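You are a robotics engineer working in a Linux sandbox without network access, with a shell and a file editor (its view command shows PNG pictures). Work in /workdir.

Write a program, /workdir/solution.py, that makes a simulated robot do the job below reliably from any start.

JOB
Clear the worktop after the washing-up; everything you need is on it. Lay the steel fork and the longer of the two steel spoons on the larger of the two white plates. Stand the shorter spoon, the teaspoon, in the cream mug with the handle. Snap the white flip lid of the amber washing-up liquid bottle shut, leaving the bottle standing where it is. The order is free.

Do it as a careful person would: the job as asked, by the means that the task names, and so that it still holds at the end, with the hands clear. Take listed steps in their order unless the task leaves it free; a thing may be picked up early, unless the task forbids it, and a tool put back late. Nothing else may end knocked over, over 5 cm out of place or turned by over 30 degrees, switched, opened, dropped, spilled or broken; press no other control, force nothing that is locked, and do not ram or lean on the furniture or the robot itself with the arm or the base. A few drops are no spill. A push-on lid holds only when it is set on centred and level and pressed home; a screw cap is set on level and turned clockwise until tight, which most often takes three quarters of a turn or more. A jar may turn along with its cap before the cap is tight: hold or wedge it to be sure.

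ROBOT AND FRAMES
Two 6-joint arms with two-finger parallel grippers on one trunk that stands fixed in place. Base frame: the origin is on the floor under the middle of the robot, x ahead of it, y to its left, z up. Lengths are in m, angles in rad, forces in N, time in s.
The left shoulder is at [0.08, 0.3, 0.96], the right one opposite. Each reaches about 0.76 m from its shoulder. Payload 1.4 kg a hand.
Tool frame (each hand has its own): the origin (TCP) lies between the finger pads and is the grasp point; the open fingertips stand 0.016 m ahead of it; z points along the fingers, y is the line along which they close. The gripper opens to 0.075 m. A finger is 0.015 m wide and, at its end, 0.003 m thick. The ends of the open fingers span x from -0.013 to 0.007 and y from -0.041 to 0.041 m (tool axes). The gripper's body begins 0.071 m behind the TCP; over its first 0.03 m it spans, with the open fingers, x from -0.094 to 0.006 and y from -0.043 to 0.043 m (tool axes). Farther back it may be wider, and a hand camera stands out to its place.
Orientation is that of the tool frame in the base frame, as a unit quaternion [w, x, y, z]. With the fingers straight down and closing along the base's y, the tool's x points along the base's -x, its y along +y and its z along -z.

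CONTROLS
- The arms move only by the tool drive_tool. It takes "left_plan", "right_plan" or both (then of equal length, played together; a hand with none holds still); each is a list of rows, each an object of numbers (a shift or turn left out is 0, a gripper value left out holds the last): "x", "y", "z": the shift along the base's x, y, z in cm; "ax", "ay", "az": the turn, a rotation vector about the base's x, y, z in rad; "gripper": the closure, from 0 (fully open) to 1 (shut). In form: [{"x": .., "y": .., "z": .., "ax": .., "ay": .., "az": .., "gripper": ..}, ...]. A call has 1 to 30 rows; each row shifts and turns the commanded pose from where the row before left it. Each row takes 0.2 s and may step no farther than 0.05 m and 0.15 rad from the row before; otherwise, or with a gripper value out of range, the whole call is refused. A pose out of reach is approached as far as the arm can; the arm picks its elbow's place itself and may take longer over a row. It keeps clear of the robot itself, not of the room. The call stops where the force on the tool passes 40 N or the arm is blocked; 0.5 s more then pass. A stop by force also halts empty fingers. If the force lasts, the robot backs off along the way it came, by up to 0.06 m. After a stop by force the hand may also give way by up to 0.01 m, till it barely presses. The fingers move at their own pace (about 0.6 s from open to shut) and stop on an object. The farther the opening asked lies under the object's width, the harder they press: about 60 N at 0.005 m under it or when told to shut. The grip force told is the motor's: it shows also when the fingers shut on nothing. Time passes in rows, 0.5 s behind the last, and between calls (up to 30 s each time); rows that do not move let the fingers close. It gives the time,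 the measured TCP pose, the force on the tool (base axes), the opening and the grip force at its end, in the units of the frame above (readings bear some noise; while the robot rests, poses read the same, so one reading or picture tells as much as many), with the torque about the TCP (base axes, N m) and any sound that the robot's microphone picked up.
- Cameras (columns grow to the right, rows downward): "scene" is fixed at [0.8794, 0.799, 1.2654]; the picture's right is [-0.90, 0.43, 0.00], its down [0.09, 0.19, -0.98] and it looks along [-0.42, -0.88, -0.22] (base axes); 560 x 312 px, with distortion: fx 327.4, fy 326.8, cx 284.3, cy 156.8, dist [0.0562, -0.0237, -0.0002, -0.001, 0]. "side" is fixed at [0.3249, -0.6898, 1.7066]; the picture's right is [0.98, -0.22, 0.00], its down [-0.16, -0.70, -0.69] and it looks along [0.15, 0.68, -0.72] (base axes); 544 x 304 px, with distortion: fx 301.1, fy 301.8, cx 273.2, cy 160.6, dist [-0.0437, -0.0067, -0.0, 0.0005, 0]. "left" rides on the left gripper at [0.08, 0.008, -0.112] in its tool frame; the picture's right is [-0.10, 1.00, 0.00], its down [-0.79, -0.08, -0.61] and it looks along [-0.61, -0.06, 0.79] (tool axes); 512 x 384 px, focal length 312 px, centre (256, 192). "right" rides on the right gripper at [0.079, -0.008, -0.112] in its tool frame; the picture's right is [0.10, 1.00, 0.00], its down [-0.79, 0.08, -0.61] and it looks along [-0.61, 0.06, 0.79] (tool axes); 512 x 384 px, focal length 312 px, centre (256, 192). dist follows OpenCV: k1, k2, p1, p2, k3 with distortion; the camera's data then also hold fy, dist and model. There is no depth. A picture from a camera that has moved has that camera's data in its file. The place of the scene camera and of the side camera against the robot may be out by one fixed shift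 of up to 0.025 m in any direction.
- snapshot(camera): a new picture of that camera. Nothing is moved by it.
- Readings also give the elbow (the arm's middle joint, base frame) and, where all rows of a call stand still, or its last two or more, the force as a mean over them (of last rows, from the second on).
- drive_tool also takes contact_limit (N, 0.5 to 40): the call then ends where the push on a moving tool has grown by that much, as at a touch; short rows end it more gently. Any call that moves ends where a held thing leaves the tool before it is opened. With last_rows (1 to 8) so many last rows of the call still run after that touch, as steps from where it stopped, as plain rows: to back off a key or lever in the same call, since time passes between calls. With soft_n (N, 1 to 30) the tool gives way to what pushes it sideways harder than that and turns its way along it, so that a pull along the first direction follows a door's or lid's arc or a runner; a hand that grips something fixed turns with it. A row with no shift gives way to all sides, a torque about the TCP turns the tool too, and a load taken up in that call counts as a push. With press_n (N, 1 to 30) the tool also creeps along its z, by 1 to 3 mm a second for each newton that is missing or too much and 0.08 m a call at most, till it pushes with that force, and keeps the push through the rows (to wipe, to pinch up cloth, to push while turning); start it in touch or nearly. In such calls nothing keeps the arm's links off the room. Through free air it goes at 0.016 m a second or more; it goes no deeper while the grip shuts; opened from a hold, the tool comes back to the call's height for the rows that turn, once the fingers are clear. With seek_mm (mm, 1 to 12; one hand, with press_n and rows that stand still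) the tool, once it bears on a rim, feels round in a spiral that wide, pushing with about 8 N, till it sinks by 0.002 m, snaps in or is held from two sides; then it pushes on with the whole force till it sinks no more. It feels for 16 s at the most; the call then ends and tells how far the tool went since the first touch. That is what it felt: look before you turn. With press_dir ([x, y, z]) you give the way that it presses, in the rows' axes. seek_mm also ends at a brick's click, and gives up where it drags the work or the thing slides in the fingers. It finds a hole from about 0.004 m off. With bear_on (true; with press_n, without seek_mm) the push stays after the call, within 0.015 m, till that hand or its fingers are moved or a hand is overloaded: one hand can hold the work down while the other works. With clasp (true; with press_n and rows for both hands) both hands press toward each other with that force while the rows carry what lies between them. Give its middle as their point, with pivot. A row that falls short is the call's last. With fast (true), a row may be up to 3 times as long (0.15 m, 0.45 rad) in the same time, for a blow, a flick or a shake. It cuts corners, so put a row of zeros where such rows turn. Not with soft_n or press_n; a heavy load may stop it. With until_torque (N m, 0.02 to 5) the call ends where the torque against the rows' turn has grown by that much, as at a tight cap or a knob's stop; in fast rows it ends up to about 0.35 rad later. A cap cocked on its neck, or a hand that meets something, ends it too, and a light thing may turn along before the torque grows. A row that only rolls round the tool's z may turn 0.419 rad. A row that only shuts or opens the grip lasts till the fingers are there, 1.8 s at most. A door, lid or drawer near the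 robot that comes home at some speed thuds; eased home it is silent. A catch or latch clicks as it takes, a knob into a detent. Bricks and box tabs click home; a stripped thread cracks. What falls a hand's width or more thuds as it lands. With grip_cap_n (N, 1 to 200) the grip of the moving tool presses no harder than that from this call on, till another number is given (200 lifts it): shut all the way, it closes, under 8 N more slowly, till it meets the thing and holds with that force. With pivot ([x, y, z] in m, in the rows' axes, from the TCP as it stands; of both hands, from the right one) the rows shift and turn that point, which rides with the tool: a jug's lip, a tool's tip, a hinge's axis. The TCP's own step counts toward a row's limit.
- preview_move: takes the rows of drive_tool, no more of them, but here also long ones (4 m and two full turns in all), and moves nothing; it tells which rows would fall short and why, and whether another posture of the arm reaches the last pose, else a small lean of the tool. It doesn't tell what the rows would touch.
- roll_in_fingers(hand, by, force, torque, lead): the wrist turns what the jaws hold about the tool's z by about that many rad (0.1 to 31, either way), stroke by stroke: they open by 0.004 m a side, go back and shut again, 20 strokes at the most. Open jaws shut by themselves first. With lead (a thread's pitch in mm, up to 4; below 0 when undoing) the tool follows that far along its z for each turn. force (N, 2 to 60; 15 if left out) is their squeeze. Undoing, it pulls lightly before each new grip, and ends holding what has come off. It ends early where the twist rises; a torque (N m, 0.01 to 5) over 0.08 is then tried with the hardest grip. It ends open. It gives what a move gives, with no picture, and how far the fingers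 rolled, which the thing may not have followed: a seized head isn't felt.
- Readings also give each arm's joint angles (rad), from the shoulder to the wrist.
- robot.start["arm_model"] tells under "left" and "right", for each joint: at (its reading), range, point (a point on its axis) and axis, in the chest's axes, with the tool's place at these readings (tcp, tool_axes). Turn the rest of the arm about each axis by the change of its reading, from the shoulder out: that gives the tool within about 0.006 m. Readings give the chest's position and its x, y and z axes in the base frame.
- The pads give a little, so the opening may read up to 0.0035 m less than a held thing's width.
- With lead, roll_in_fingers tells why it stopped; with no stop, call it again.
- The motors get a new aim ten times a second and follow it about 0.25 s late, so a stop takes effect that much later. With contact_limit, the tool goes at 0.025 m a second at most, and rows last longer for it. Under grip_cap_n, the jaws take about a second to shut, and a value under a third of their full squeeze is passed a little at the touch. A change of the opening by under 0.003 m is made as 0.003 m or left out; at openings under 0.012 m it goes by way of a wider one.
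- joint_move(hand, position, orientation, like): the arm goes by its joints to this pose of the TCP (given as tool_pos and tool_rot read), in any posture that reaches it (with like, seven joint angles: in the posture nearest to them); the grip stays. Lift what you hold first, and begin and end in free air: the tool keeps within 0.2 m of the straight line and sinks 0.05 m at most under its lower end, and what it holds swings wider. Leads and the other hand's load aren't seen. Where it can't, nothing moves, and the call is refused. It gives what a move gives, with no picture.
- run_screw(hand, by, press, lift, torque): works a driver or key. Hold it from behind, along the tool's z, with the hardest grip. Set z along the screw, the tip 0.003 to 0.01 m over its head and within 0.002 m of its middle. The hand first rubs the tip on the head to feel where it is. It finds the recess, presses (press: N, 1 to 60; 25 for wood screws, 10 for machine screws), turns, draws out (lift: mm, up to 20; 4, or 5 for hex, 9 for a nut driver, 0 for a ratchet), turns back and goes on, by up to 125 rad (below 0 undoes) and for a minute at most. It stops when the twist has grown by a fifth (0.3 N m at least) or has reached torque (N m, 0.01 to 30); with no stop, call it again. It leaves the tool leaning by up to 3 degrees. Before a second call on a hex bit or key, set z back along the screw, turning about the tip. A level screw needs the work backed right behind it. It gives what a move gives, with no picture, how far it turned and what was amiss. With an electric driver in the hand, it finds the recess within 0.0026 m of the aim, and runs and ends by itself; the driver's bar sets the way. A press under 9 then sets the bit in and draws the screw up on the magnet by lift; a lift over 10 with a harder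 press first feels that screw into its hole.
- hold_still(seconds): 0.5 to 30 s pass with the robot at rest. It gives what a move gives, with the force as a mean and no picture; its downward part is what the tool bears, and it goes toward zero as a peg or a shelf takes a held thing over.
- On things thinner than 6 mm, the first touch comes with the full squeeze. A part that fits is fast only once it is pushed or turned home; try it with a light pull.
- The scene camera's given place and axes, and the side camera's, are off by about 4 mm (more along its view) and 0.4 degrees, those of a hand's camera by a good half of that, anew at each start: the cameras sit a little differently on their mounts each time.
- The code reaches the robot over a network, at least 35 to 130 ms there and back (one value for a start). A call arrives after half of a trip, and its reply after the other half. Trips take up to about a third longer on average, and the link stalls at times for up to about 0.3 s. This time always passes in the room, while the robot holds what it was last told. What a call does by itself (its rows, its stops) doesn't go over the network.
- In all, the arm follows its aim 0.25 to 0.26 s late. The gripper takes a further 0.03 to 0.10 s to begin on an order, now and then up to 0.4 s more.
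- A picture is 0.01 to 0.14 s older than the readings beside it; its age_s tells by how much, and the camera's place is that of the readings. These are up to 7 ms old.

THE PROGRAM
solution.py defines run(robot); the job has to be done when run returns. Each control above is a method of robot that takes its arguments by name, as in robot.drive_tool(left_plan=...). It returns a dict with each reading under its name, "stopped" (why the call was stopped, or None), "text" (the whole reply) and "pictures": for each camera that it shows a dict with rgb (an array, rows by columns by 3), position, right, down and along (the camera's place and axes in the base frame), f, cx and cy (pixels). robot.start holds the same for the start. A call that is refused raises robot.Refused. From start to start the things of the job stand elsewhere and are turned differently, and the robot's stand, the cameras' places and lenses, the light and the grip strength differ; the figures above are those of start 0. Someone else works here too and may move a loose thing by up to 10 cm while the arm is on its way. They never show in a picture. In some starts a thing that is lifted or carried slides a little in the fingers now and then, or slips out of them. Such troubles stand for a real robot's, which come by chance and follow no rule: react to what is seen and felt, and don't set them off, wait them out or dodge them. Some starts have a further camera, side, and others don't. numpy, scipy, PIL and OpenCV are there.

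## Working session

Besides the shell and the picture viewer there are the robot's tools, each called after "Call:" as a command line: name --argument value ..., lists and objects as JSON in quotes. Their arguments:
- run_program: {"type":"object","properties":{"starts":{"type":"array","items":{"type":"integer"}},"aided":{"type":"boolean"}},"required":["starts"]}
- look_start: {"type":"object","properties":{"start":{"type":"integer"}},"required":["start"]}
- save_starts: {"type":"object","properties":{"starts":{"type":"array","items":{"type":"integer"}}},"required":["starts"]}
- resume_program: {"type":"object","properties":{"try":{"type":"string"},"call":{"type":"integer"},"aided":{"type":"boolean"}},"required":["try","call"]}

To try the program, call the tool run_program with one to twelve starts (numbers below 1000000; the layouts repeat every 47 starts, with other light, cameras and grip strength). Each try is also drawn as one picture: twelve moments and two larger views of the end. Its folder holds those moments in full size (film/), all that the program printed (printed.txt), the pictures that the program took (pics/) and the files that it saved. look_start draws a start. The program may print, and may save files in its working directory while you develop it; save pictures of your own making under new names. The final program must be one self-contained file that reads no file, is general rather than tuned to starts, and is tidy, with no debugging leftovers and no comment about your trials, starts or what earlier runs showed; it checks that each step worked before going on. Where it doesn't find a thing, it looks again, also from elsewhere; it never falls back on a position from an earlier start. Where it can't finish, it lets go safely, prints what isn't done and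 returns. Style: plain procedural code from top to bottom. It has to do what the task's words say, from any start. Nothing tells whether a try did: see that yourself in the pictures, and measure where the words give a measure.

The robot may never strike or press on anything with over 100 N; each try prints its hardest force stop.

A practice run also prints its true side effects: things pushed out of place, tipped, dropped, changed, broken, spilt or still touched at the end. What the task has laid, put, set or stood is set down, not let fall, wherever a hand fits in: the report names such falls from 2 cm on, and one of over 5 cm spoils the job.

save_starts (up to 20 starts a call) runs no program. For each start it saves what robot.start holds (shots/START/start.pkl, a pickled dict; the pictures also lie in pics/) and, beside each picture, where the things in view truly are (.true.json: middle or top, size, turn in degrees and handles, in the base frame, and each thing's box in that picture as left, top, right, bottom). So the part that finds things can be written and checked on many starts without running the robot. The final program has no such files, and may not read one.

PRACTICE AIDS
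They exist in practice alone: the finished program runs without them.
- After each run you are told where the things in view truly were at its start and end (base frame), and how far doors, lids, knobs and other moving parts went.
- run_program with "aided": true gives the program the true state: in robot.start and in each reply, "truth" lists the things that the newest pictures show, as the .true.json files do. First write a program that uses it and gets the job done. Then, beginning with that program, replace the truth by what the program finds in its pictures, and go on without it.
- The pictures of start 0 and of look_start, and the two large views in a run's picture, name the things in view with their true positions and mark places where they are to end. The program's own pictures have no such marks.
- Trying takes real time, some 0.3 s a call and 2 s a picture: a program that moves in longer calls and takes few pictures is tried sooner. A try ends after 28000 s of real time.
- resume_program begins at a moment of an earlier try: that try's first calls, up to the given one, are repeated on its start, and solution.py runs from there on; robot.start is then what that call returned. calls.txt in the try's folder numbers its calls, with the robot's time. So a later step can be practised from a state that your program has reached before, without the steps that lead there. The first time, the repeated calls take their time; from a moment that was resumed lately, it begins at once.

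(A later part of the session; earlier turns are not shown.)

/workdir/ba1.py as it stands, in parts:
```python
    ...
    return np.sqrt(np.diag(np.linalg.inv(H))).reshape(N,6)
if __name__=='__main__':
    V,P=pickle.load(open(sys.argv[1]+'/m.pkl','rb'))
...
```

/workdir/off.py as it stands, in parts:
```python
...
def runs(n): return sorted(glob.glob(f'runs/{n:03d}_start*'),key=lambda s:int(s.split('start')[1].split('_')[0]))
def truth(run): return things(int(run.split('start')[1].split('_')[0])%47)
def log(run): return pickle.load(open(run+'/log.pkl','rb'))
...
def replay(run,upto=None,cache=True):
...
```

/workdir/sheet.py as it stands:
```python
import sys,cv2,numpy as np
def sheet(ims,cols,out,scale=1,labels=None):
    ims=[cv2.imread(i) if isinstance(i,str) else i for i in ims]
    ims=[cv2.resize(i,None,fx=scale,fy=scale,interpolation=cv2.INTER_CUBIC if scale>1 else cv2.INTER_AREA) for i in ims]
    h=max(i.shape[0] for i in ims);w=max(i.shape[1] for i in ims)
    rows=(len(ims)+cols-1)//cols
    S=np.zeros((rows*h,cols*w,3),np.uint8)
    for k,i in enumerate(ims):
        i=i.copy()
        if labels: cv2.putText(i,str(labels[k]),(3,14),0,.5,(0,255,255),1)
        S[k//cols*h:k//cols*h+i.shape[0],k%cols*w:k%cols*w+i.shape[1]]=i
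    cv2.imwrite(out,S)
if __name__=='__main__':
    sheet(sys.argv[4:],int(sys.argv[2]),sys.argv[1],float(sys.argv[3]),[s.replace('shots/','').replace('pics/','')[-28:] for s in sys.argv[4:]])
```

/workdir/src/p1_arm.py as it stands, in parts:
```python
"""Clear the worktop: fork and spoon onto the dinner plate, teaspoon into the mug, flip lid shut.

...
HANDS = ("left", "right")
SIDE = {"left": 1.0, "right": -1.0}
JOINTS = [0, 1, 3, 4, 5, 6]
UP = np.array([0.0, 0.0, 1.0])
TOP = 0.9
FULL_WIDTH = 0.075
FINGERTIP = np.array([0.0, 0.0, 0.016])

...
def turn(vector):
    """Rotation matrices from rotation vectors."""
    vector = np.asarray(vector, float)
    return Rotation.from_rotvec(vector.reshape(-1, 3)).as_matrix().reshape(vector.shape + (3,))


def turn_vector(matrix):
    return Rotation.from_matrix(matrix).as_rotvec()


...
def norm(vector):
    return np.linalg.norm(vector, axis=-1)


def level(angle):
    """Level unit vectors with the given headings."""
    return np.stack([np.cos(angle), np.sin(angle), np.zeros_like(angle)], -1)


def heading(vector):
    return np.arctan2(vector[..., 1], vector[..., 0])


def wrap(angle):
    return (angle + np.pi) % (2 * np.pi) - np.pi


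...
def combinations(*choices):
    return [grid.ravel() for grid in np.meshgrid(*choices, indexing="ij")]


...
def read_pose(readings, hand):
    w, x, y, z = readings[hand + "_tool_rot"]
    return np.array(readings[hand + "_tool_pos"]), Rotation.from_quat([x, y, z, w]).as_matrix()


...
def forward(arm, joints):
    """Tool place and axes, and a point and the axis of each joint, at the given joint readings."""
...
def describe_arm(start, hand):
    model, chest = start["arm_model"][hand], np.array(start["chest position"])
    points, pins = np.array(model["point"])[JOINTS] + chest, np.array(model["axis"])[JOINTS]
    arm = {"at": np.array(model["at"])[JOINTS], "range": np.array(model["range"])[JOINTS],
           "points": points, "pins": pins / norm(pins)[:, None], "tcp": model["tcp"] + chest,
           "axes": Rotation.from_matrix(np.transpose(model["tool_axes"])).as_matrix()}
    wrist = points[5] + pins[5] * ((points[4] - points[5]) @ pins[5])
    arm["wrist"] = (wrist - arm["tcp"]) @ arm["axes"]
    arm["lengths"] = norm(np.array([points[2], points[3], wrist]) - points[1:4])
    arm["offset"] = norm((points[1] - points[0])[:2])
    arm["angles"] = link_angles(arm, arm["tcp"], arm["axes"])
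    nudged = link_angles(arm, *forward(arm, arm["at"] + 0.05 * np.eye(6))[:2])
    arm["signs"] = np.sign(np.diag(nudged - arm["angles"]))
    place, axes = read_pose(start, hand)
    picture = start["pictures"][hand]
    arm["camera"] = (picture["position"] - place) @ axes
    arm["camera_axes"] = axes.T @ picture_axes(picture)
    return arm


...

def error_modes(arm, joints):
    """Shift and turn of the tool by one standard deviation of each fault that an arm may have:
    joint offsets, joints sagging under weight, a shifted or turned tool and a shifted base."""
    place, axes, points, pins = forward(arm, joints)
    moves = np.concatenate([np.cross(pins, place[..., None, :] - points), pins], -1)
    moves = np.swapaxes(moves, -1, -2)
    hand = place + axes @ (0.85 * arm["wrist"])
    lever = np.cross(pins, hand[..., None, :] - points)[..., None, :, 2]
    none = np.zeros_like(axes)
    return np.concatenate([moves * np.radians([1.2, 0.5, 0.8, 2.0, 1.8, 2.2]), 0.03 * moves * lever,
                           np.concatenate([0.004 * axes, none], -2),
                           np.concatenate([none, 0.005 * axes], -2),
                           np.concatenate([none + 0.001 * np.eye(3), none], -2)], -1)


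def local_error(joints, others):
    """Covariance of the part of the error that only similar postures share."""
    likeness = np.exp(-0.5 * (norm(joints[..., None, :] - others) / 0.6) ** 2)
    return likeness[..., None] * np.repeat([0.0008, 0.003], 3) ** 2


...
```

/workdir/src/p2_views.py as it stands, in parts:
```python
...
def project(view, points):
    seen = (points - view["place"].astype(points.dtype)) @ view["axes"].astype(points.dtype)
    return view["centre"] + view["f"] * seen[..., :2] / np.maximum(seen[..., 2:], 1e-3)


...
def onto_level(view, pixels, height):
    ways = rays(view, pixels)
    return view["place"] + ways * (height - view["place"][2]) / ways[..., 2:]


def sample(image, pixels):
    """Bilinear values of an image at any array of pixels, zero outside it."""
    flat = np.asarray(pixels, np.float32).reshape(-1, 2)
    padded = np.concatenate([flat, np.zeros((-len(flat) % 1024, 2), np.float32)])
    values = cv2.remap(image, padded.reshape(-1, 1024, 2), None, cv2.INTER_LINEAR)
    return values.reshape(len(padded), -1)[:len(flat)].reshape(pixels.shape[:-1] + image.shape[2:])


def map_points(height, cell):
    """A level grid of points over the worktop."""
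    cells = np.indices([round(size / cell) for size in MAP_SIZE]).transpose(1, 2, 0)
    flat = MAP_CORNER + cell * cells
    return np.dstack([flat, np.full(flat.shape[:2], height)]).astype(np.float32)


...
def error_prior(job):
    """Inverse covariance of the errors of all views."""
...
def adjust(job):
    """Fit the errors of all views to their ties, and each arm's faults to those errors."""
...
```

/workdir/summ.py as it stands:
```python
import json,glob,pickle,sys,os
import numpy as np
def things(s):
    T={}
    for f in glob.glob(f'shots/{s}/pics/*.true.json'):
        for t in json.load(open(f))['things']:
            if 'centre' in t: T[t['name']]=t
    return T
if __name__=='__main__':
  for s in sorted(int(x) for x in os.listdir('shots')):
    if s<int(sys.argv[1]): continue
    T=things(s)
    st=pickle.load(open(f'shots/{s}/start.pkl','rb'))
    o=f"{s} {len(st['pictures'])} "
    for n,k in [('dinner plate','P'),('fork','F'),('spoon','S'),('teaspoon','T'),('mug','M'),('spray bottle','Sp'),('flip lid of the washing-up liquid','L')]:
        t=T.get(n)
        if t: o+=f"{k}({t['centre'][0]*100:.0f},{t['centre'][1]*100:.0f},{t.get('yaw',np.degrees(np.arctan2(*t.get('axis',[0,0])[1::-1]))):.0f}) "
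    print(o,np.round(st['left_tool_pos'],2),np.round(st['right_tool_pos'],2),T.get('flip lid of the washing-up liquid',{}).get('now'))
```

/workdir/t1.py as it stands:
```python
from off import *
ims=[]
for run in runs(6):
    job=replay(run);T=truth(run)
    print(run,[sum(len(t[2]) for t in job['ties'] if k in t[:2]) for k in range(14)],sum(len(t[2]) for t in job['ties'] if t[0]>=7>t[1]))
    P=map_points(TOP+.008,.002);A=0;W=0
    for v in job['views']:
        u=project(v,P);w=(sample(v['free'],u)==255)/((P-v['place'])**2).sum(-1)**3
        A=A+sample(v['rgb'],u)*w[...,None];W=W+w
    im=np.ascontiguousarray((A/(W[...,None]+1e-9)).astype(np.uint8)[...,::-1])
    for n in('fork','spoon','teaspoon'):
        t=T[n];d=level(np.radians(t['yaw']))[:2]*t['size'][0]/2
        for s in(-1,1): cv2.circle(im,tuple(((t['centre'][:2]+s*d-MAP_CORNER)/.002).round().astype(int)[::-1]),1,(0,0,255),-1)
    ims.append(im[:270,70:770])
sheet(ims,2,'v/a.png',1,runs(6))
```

```bash
cd /workdir
cat > t3.py <<'E'
from off import *
def circ(views,c,r,z):
    a=np.linspace(0,2*np.pi,90,endpoint=False);x=np.r_[c[:2],r]
    for span in(.04,.015,.005,.002):
        g=np.stack(combinations(np.linspace(-span,span,11),np.linspace(-span,span,11),np.linspace(-1,1,5)*min(span,.004)),1)+x
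        S=0
        for v in views:
            if norm(v['place'][:2]-x[:2])>(.5 if r>.12 else .62): continue
            f=[]
            for k in(-1,1):
                P=np.c_[g[:,:2],g[:,0]*0+z][:,None]+(g[:,2,None,None]+k*max(span/4,.0012))*level(a)
                u=project(v,P);f.append((sample(v['rgb'][...,1].astype(np.float32),u),sample(v['free'],u)==255))
            S=S+((f[0][0]-f[1][0])*(f[0][1]&f[1][1])).sum(1)
        x=g[np.argmax(S)]
    return x
if __name__=='__main__':
  out=[]
  for run in runs(6):
    job=replay(run,cache=len(sys.argv)<2);T=truth(run);V=job['views']
    d=np.array(T['dinner plate']['centre']);s=np.array(T['spray bottle']['centre'])+[.21,-.048,0]
    a=circ(V[:7],d,.134,.924);b=circ(V[:7],s,.099,.919);c=circ(V[7:],d,.134,.924)
    yaw=heading((s-d))-heading(b-a);sc=norm((s-d)[:2])/norm((b-a)[:2])
    print(run[4:],((a-d)[:2]*1000).round(),((b-s)[:2]*1000).round(),((c-d)[:2]*1000).round(),'r',(np.array([a[2],b[2],c[2]])*1000).round(1),'yaw',round(np.degrees(yaw),1),round(sc,3),end=' | ')
    for k in(1,3,5):
        v=V[k];p=np.r_[d[:2],TOP]+sc*turn(yaw*UP)@(v['tool']-np.r_[a[:2],TOP])
        A=turn(v['joints'][0]*UP)
        print((A@(p-v['read'][0])*1000).round(),np.degrees(A@turn_vector(turn(yaw*UP)@turn(v['error'][3:]))).round(1) if k==1 else '',end='')
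    print()
E
python3 t3.py
```

```text
/006_start0 [-1. -1.] [-5. -8.] [0. 2.] r [134.  98. 135.] yaw -0.1 1.02 | [-2.  4.  5.] [-0.1 -0.5  1.6][-4. -2.  5.] [-4.  1.  6.] 
/006_start2 [17.  4.] [14.  4.] [7. 9.] r [135. 100. 136.] yaw -0.3 1.004 | [-2.  5.  6.] [ 1.9 -3.7 -2.8][ 2. -6.  6.] [-2. -0.  9.] 
/006_start3 [-6. 12.] [-18.  20.] [-7. 15.] r [136. 100. 135.] yaw -1.8 0.997 | [-2. -3. -5.] [-2.1  5.8  1.9][-7. 11. -5.] [ -2.   2. -10.] 
/006_start6 [10. -1.] [  3. -10.] [3. 5.] r [134.  96. 135.] yaw -0.1 1.023 | [4. 4. 9.] [-1.9 -3.9  0.6][ 1. -9.  9.] [ 0. -0. 14.] 
/006_start10 [-6. -2.] [-8. -4.] [-5.  1.] r [135.  99. 137.] yaw -0.0 1.007 | [-1.  4. -1.] [-0.1  1.7 -1.8][-4.  6. -1.] [-2.  5. -3.] 
/006_start16 [-7.  1.] [-14.  -2.] [-6.  4.] r [135.  99. 136.] yaw -0.6 1.013 | [-6.  6. -0.] [-0.7  1.9 -1.3][-11.   7.   0.] [-8.  5. -2.] 
/006_start19 [-8. 18.] [-29.  25.] [-10.  21.] r [136.  99. 134.] yaw -2.9 1.008 | [-1.  6. -9.] [ 0.6  6.1 -0. ][-10.  21.  -8.] [ -1.  10. -15.] 
/006_start23 [-13.  12.] [-43. -18.] [-16.   5.] r [134.  85. 126.] yaw -1.6 1.092 | [-16.  12.  14.] [-0.5  3.6 -2.1][-18.  -6.  13.] [-18.   5.  13.] 
/006_start25 [-7.  9.] [-23.   6.] [-6. 11.] r [134.  98. 135.] yaw -1.6 1.023 | [-0.  1.  3.] [-1.5  1.6  2.5][-4.  1.  3.] [-1.  1.  2.] 
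/006_start27 [ 8. -6.] [ 10. -15.] [ 8. -5.] r [134.  98. 135.] yaw 0.7 1.015 | [4. 6. 7.] [ 0.1 -3.6  0.8][ 4. -7.  7.] [ 2.  0. 12.] 
/006_start31 [-3. 13.] [-15.  16.] [-4. 15.] r [135.  99. 135.] yaw -1.6 1.007 | [-0.  3.  0.] [ 3.2  2.3 -1. ][-1.  8.  1.] [ 0.  3. -1.] 
/006_start35 [  7. -10.] [ 13. -19.] [ 8. -8.] r [134.  99. 135.] yaw 1.3 1.01 | [1. 2. 5.] [-1.3 -3.1  1.9][ 1. -6.  4.] [-1. -2.  8.] 
```

```bash
cd /workdir; python3 - <<'E'
s=open('src/p1_arm.py').read()
a=s.index('def error_modes');b=s.index('def local_error')
s=s[:a]+'''def joint_modes(arm, joints):
    """Shift and turn of the tool by typical joint offsets and by the joints' sag under weight."""
    place, axes, points, pins = forward(arm, joints)
    moves = np.concatenate([np.cross(pins, place[..., None, :] - points), pins], -1)
    moves = np.swapaxes(moves, -1, -2)
    hand = place + axes @ (0.85 * arm["wrist"])
    lever = np.cross(pins, hand[..., None, :] - points)[..., None, :, 2]
    return np.concatenate([moves * np.radians(JO), SAG * moves * lever], -1), axes
JO=[0.8, 0.5, 0.8, 2.8, 1.8, 2.2];SAG=.03;TS=.002;BS=.003

def error_modes(arm, joints):
    """Shift and turn of the tool by one standard deviation of each fault that an arm may have.
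    The arm is set up so that its joints' faults leave the tool's place right in the rest posture."""
    moves, axes = joint_modes(arm, joints)
    moves[..., :3, :] -= arm["rest_shifts"]
    none = np.zeros_like(axes)
    return np.concatenate([moves, np.concatenate([TS * axes, none], -2),
                           np.concatenate([none, 0.005 * axes], -2),
                           np.concatenate([none + BS * np.eye(3), none], -2)], -1)


'''+s[b:]
s=s.replace('''    place, axes = read_pose(start, hand)
''','''    arm["rest_shifts"] = joint_modes(arm, arm["at"] if REF is None else np.array(REF))[0][:3]
    place, axes = read_pose(start, hand)
''').replace("TOP = 0.9\n","TOP = 0.9\nREF=None\n")
open('src/p1_arm.py','w').write(s)
E
cat > t4.py <<'E'
import off
from off import *
from t3 import circ
def refit(job,run):
    st=log(run)[0][2]
    job['arms']={h:describe_arm(st,h) for h in HANDS}
    for v in job['views']: v['modes']=error_modes(job['arms'][v['hand']],v['joints'])
    adjust(job);adjust(job)
    e=np.concatenate([v['error'] for v in job['views']]);return e@error_prior(job)@e
for run in runs(6):
    o=run[9:]
    for ref in(None,[0,.14,2.065,.935,1.57,0]):
        off.REF=ref;job=replay(run);c=refit(job,run);d=np.array(truth(run)['dinner plate']['centre']);V=job['views']
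        o+=f" | {c:.0f} {((circ(V[:7],d,.134,.924)-[*d[:2],.134])*1000).round()} {((circ(V[7:],d,.134,.924)-[*d[:2],.134])*1000).round()}"
    print(o,[(job['arms'][h]['faults'][:6]*JO).round(1) for h in HANDS][0],job['arms']['left']['faults'][-3:].round(1))
E
python3 t4.py
```

```text
start0 | 57 [-1.  0.  0.] [0. 3. 1.] | 57 [-1.  0.  0.] [0. 3. 1.] [ 0.3  0.1 -0.3  0.   0.8  1.9] [-0.  -0.5 -0.2]
start2 | 29 [ 4. -2.  2.] [-5. 10.  2.] | 29 [ 3. -2.  2.] [-2.  2.  2.] [ 0.1 -0.  -0.2 -3.3  1.  -2.9] [ 0.  -0.  -0.1]
start3 | 51 [ 2. -2.  3.] [1. 0. 1.] | 51 [ 2. -2.  3.] [1. 0. 1.] [-0.  -0.  -0.1  5.9 -1.3  2.1] [ 0.  -0.2  0.6]
start6 | 39 [-4.  5.  0.] [ 1. -0.  1.] | 38 [-4.  5.  0.] [ 1. -0.  1.] [ 0.1  0.1 -0.3 -3.3 -1.5  1.4] [-0.  -0.  -0.4]
start10 | 42 [2. 2. 2.] [3. 5. 4.] | 41 [ 2. -0.  1.] [3. 2. 3.] [ 0.2  0.1  0.2  1.7 -0.6 -1.6] [ 0.1  0.2 -0.2]
start16 | 71 [ 1. -0.  1.] [3. 2. 2.] | 71 [ 1. -0.  1.] [3. 2. 2.] [ 0.  -0.2 -0.2  2.5 -1.2 -0.8] [ 0.1 -0.2  0.2]
start19 | 85 [ 4. -4.  3.] [2. 0. 1.] | 85 [ 4. -3.  3.] [2. 1. 1.] [ 0.5 -0.2  0.   6.6  0.5  0.5] [-0.1 -0.1  0.1]
start23 | 46 [-1.  1.  0.] [-21. -29.  -5.] | 46 [-1.  1.  0.] [-21. -29.  -5.] [ 0.4  0.  -0.1  3.7 -1.3 -1.6] [-0.1  0.2 -0. ]
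start25 | 48 [-2.  7.  1.] [-1. 10.  2.] | 48 [0. 0. 1.] [1. 4. 2.] [ 0.   0.  -0.   1.9 -0.4  3.1] [-0.1 -0.3  0.4]
start27 | 41 [ 0. -1.  1.] [1. 1. 2.] | 41 [-0. -1.  1.] [1. 1. 2.] [ 0.3  0.1 -0.2 -3.4  0.7  1.1] [ 0.   0.2 -0.2]
start31 | 73 [-1.  1.  0.] [-1.  2.  1.] | 72 [ 0. -1.  1.] [0. 0. 1.] [ 0.7 -0.1 -0.   2.7  2.6 -1.4] [-0.2 -0.1  0.4]
start35 | 49 [ 0. -1.  1.] [1. 2. 2.] | 49 [-1.  1.  1.] [0. 4. 2.] [-0.2 -0.2 -0.2 -2.3 -0.6  2.1] [ 0.3 -0.1 -0.5]
```

```bash
cd /workdir
python3 - <<'E'
s=open('src/p1_arm.py').read()
s=s.replace("REF=None\n","").replace("JOINTS = [0, 1, 3, 4, 5, 6]\n","JOINTS = [0, 1, 3, 4, 5, 6]\nREST_POSTURE = np.array([0.0, 0.14, 2.065, 0.935, 1.57, 0.0])\nJOINT_OFFSETS = np.radians([0.4, 0.3, 0.4, 3.0, 2.0, 2.2])\n")
s=s.replace("np.radians(JO), SAG *","JOINT_OFFSETS, 0.03 *").replace("JO=[0.8, 0.5, 0.8, 2.8, 1.8, 2.2];SAG=.03;TS=.002;BS=.003\n","\n").replace("TS * axes","0.002 * axes").replace("BS * np","0.0015 * np").replace('arm["at"] if REF is None else np.array(REF)','REST_POSTURE')
open('src/p1_arm.py','w').write(s)
E
rm runs/006*/job*.pkl; python3 t1.py >/dev/null; python3 - <<'E'
from off import *
F=np.array([replay(r)['arms'][h]['faults'] for r in runs(6) for h in HANDS])
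print(F.mean(0).round(1));print(F.std(0).round(1))
job=replay('runs/006_start2');P=map_points(TOP+.008,.002)[:120,450:680]
ims=[sample(v['rgb'],project(v,P))[...,::-1] for v in job['views'][:7]]
job=replay('runs/006_start23');P=map_points(TOP+.008,.002)[60:270,520:750]
ims+=[ims[0]*0]+[sample(v['rgb'],project(v,P))[...,::-1] for v in [job['views'][k] for k in (0,1,5,6)]]
sheet(ims,4,'v/a.png',1.5)
E
```

```text
[ 0.3  0.1 -0.1  0.1 -0.3  0.1  0.  -0.1 -0.  -0.3 -0.  -0.  -0.4  0.1 -0.4  0.1 -0.7 -0.  -0.   0.   0.1]
[0.4 0.2 0.2 0.9 0.6 0.8 0.  0.3 0.2 0.1 0.  0.  0.7 0.4 0.6 0.3 0.2 0.1 0.1 0.2 0.3]
```

View /workdir/v/a.png

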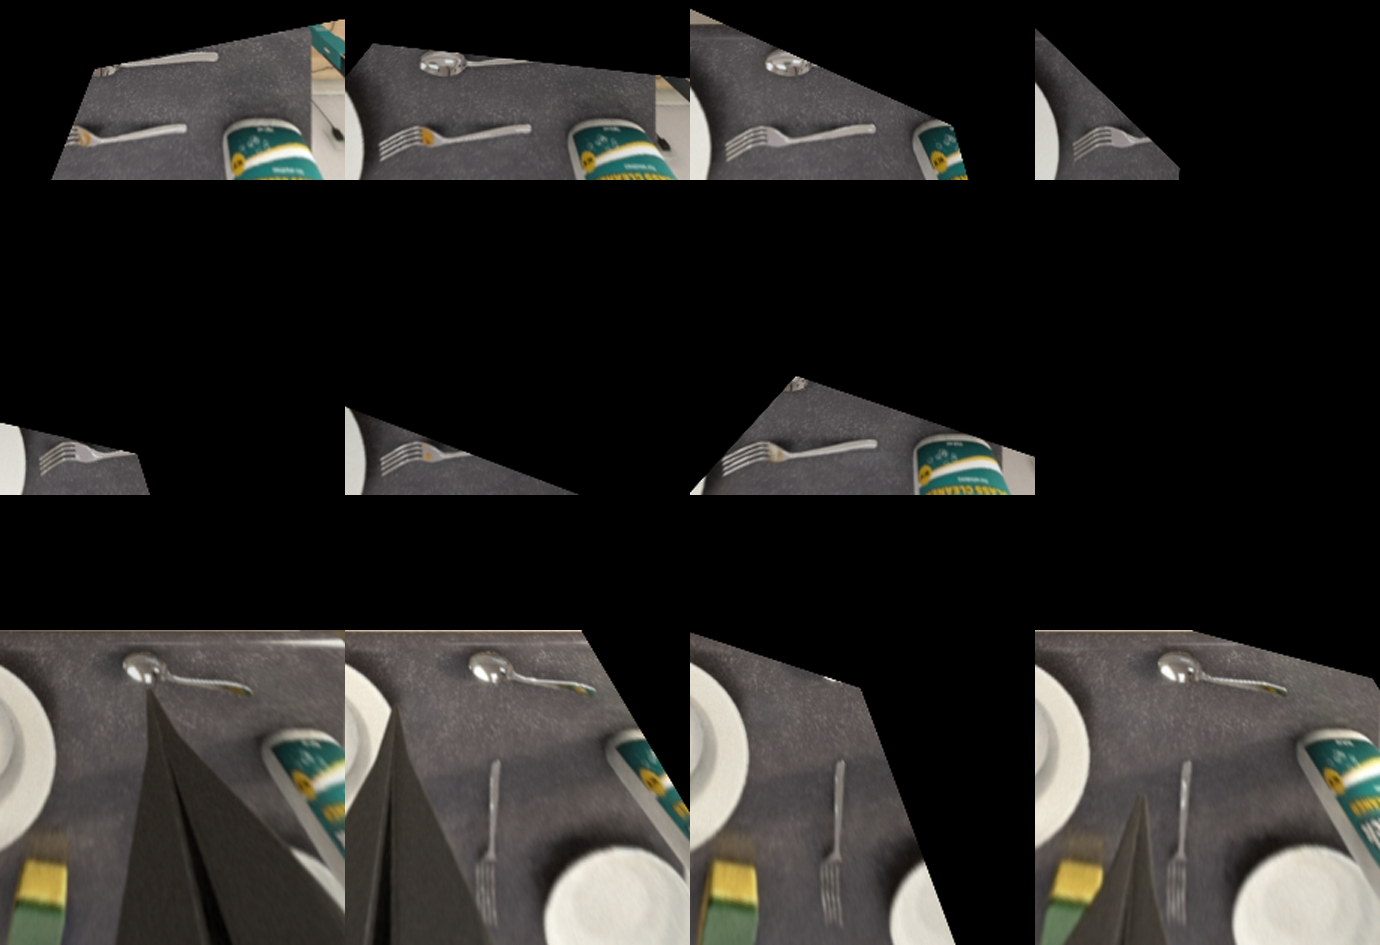

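```bash
cd /workdir; cat > src/p3_cutlery.py <<'E'

# ---------------------------------------------------------------- finding the cutlery and the plate

# Place along the piece, half width and height over the worktop, in millimetres, handle first.
SPOON_PROFILE = np.array([
    [-94.5, 3, 2], [-88, 7.5, 2], [-72, 7.5, 3.5], [-50, 6, 6], [-25, 4.5, 9], [0, 3, 11],
    [22, 2.5, 11], [31, 4, 10], [36, 11, 10], [45, 17, 11], [60, 19.5, 13], [76, 17, 15],
    [88, 11, 17], [94.5, 3, 18]])
FORK_PROFILE = np.array([
    [-97.5, 3, 2], [-92, 6.5, 2], [-75, 6.5, 3.5], [-50, 5, 6], [-25, 4, 9], [0, 3, 11],
    [14, 3, 11], [24, 7, 9], [34, 11.5, 6], [46, 12.5, 3], [58, 12.5, 3], [72, 12, 7],
    [85, 11.5, 14], [97.5, 11, 21]])
PROFILES = {"fork": FORK_PROFILE * 0.001, "spoon": SPOON_PROFILE * 0.001,
            "teaspoon": SPOON_PROFILE * 0.00074}
PLATE_RADIUS, PLATE_RIM, PLATE_WELL = 0.135, 0.024, 0.009


def edge_field(view, blur):
    """Strength times doubled direction of the picture's edges, and whether each pixel is free."""
    if blur not in view.setdefault("edges", {}):
        rows, columns = np.gradient(cv2.GaussianBlur(view["shade"], (0, 0), 0.7))
        free = np.float32(view["free"] == 255)
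        scale = free / (columns**2 + rows**2 + 0.05**2)
        field = np.dstack([(rows**2 - columns**2) * scale, -2 * rows * columns * scale, free])
        view["edges"][blur] = cv2.GaussianBlur(field, (0, 0), blur)
    return view["edges"][blur]


def edge_support(views, strokes, blur):
    """How well the pictures show an edge along each stroke, from -1 to 1; 0 where none sees it."""
    total, weight = 0, 0.05
    for view in views:
        ends = project(view, strokes)
        x, y = np.moveaxis(ends[..., 1, :] - ends[..., 0, :], -1, 0)
        field = sample(edge_field(view, blur), 0.5 * (ends[..., 0, :] + ends[..., 1, :]))
        total += (x * x - y * y) * field[..., 0] + 2 * x * y * field[..., 1]
        weight += (x * x + y * y) * field[..., 2]
    return total / weight


def outline(profile):
    """Short strokes along both sides of a piece of cutlery, those of the handle first."""
    along = np.r_[np.linspace(profile[0, 0], profile[6, 0], 15)[:-1],
                  np.interp(np.linspace(6, 13, 15), np.arange(14), profile[:, 0])]
    side = np.column_stack([np.interp(along, profile[:, 0], column) for column in profile.T])
    sides = np.stack([side, side * [1, -1, 1]], 1)
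    return np.stack([sides[:-1], sides[1:]], 2).reshape(-1, 2, 3)


def laid_at(points, poses):
    """Points of a piece at poses of x, y, heading, lift and slope, in the base frame."""
    x, y, facing, lift, slope = (np.float32(column).reshape(column.shape + (1,) * (points.ndim - 1))
                                 for column in np.moveaxis(poses, -1, 0))
    along, across, height = np.moveaxis(np.float32(points), -1, 0)
    cos, sin = np.cos(facing), np.sin(facing)
    return np.stack([x + along * cos - across * sin, y + along * sin + across * cos,
                     TOP + lift + height + slope * along], -1)


def piece_scores(views, name, poses, blur):
    """How well both the handle and the head of a piece show at each pose."""
    strokes, scores = outline(PROFILES[name]), []
    for some in np.array_split(poses, len(poses) // 2000 + 1):
        parts = edge_support(views, laid_at(strokes, some), blur).reshape(len(some), 2, -1).mean(-1)
        scores.append(0.5 * (parts.min(-1) + parts.mean(-1)))
    return np.concatenate(scores)


def climb(score, starts, steps, rounds):
    """Improve each of several parameter sets by trying steps in one or two parameters at a time."""
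    moves = np.stack(combinations(*[[0, -1, 1] if step else [0] for step in steps]), -1)
    moves = moves[np.abs(moves).sum(-1) <= 2] * steps
    for _ in range(rounds):
        tried = starts[:, None] + moves
        scores = score(tried.reshape(-1, len(steps))).reshape(len(starts), -1)
        starts = tried[np.arange(len(starts)), scores.argmax(-1)]
        if not scores.argmax(-1).any():
            break
    return starts, scores.max(-1)


def handle_spots(views, near, reach, lift):
    """Places and headings, seen from above, where edges run the same way for a stretch."""
    points = map_points(TOP + 0.007 + lift, 0.003)
    total, weight = 0, 1e-3
    for view in views:
        pixels = project(view, points)
        field = sample(edge_field(view, 1.5), pixels)
        edge = field[..., 0] + 1j * field[..., 1]
        ahead = onto_level(view, pixels + level(np.angle(edge) / 2)[..., :2], points[0, 0, 2])
        nearness = norm(points - view["place"]) ** -2
        total += nearness * np.abs(edge) * np.exp(2j * heading(ahead - points))
        weight += nearness * field[..., 2]
    fused = ndimage.gaussian_filter(total / weight, 1.5) * (norm(points[..., :2] - near[:2]) < reach)
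    best = np.argsort(-np.abs(fused), axis=None)[:min(4000, (np.abs(fused) > 0.12).sum() + 1)]
    return points.reshape(-1, 3)[best], np.angle(fused).ravel()[best] / 2


def refine_piece(views, name, poses, raised):
    """The best pose near the given ones, and its score; a raised piece may also slope."""
    for blur, step in ((3.0, 0.003), (1.5, 0.0015), (0.6, 0.0007)):
        steps = step * np.array([1, 1, 14, raised, 14 * raised])
        poses, scores = climb(lambda tried: piece_scores(views, name, tried, blur), poses, steps, 5)
        poses = poses[np.argsort(-scores)[:len(poses) // 2 + 1]]
    return poses[0], scores.max()


def find_piece(views, name, near, reach, lift=0.0):
    """The pose within reach of a place at which a piece's outline fits best, and its score."""
    spots, ways = handle_spots(views, near, reach, lift)
    pick, flip, swing = combinations(np.arange(len(spots)), [0, np.pi], np.radians([-7, 0, 7]))
    facing = ways[pick] + flip + swing
    middles = spots[pick] + 0.45 * PROFILES[name][-1, 0] * level(facing)
    poses = np.column_stack([middles[:, :2], facing, np.full_like(facing, lift), 0 * facing])
    poses, starts = poses[np.argsort(-piece_scores(views, name, poses, 3.0))], []
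    while len(poses) and len(starts) < 60:
        starts.append(poses[0])
        apart = norm(poses[:, :2] - poses[0, :2]) + 0.05 * np.abs(wrap(poses[:, 2] - poses[0, 2]))
        poses = poses[apart > 0.025]
    return refine_piece(views, name, np.array(starts), lift > 0)


def plate_scores(views, middles, band):
    """How much lighter the plate's rim is inside than outside, all round, at each middle."""
    ring, total, weight = level(np.linspace(0, 2 * np.pi, 60, endpoint=False)), 0, 0.1
    rims = np.insert(middles, 2, TOP + PLATE_RIM, axis=1)[:, None]
    for view in views:
        inner, outer = (project(view, np.float32(rims + (PLATE_RADIUS + step) * ring))
                        for step in (-band, band))
        seen = np.minimum(sample(view["free"], inner), sample(view["free"], outer)) == 255
        total += seen * np.clip(sample(view["shade"], inner) - sample(view["shade"], outer), -1, 1)
        weight += seen
    return (total / weight).mean(-1)


def find_plate(views):
    """Middle of the dinner plate, which its size tells from the side plate, or None."""
    middles = map_points(TOP, 0.01).reshape(-1, 3)[:, :2]
    best = middles[[plate_scores(views, middles, 0.01).argmax()]]
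    for band in (0.005, 0.003):
        best, score = climb(lambda tried: plate_scores(views, tried, band), best, [band / 3] * 2, 8)
    return np.r_[best[0], TOP] if score[0] > 0.3 else None

E
cat > t5.py <<'E'
from off import *
def tpose(t): return np.array([*t['centre'][:2],np.radians(t['yaw']),0,0])
if __name__=='__main__':
  for run in runs(6):
    job=replay(run);T=truth(run);V=job['views'];o=run[9:];t0=time.time()
    for n,vs in(('fork',V[:7]),('spoon',V[:7]),('teaspoon',V[7:])):
        p,s=find_piece(vs,n,np.array([.5,0]),1);tp=tpose(T[n]);p2,s2=refine_piece(vs,n,tp[None],0)
        o+=f" | {((p-tp)[:2]*1000).round()} {np.degrees(wrap(p[2]-tp[2])):.0f} {s:.2f} ({s2:.2f})"
    print(o,[((find_plate(vs)-T['dinner plate']['centre'])[:2]*1000).round() for vs in(V[:7],V[7:])],round(time.time()-t0))
E
python3 t5.py | sed 's/array//g'
```

```text
start0 | [-3. -3.] 0 0.60 (0.60) | [334. 130.] 8 0.60 (0.50) | [230. 573.] 168 0.73 (0.51) [([ 1., -0.]), ([2., 4.])] 4
start2 | [ 1. -1.] -0 0.78 (0.77) | [445. 122.] 10 0.53 (0.44) | [225. 551.] -29 0.77 (0.65) [([ 5., -2.]), ([-2.,  3.])] 4
start3 | [ 2. -2.] -1 0.72 (0.72) | [ 182. -398.] -63 0.52 (0.46) | [214. 528.] -22 0.66 (0.65) [([ 3., -2.]), ([3., 1.])] 4
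start6 | [-4.  2.] -0 0.62 (0.61) | [ 149. -355.] -11 0.51 (0.42) | [266. 638.] -173 0.71 (0.56) [([-3.,  2.]), ([ 2., -0.])] 4
start10 | [ 1. -4.] -0 0.76 (0.76) | [ 205. -473.] 137 0.61 (0.57) | [142. 575.] 93 0.81 (0.63) [([ 3., -2.]), ([3., 2.])] 4
start16 | [ -33. -449.] -99 0.55 (0.65) | [4. 1.] -2 0.51 (0.51) | [172. 560.] -96 0.73 (0.52) [([ 2., -1.]), ([4., 3.])] 4
start19 | [1. 1.] 0 0.77 (0.77) | [ 1. -3.] 1 0.51 (0.51) | [251. 698.] -125 0.67 (0.55) [([ 4., -3.]), ([3., 1.])] 4
start23 | [  2. 142.] 91 0.51 (0.54) | [226.  79.] 34 0.52 (0.47) | [110. 622.] 131 0.78 (0.36) [([-1., -2.]), ([1., 4.])] 4
start25 | [-1.  1.] -0 0.76 (0.76) | [ 1. -0.] 1 0.63 (0.63) | [182. 583.] 37 0.76 (0.50) [([ 3., -0.]), ([2., 5.])] 4
start27 | [ 165. -327.] -114 0.52 (0.76) | [  46. -471.] -43 0.47 (0.46) | [268. 676.] 92 0.79 (0.58) [([-1., -1.]), ([1., 2.])] 4
start31 | [275. 175.] 84 0.58 (0.66) | [ 201. -450.] 124 0.50 (0.47) | [191. 530.] -53 0.74 (0.63) [([-1., -1.]), ([1., 2.])] 4
start35 | [464. 101.] -166 0.50 (0.70) | [332. 159.] 16 0.52 (0.49) | [266. 612.] 24 0.78 (0.51) [([ 1., -0.]), ([1., 4.])] 4
```

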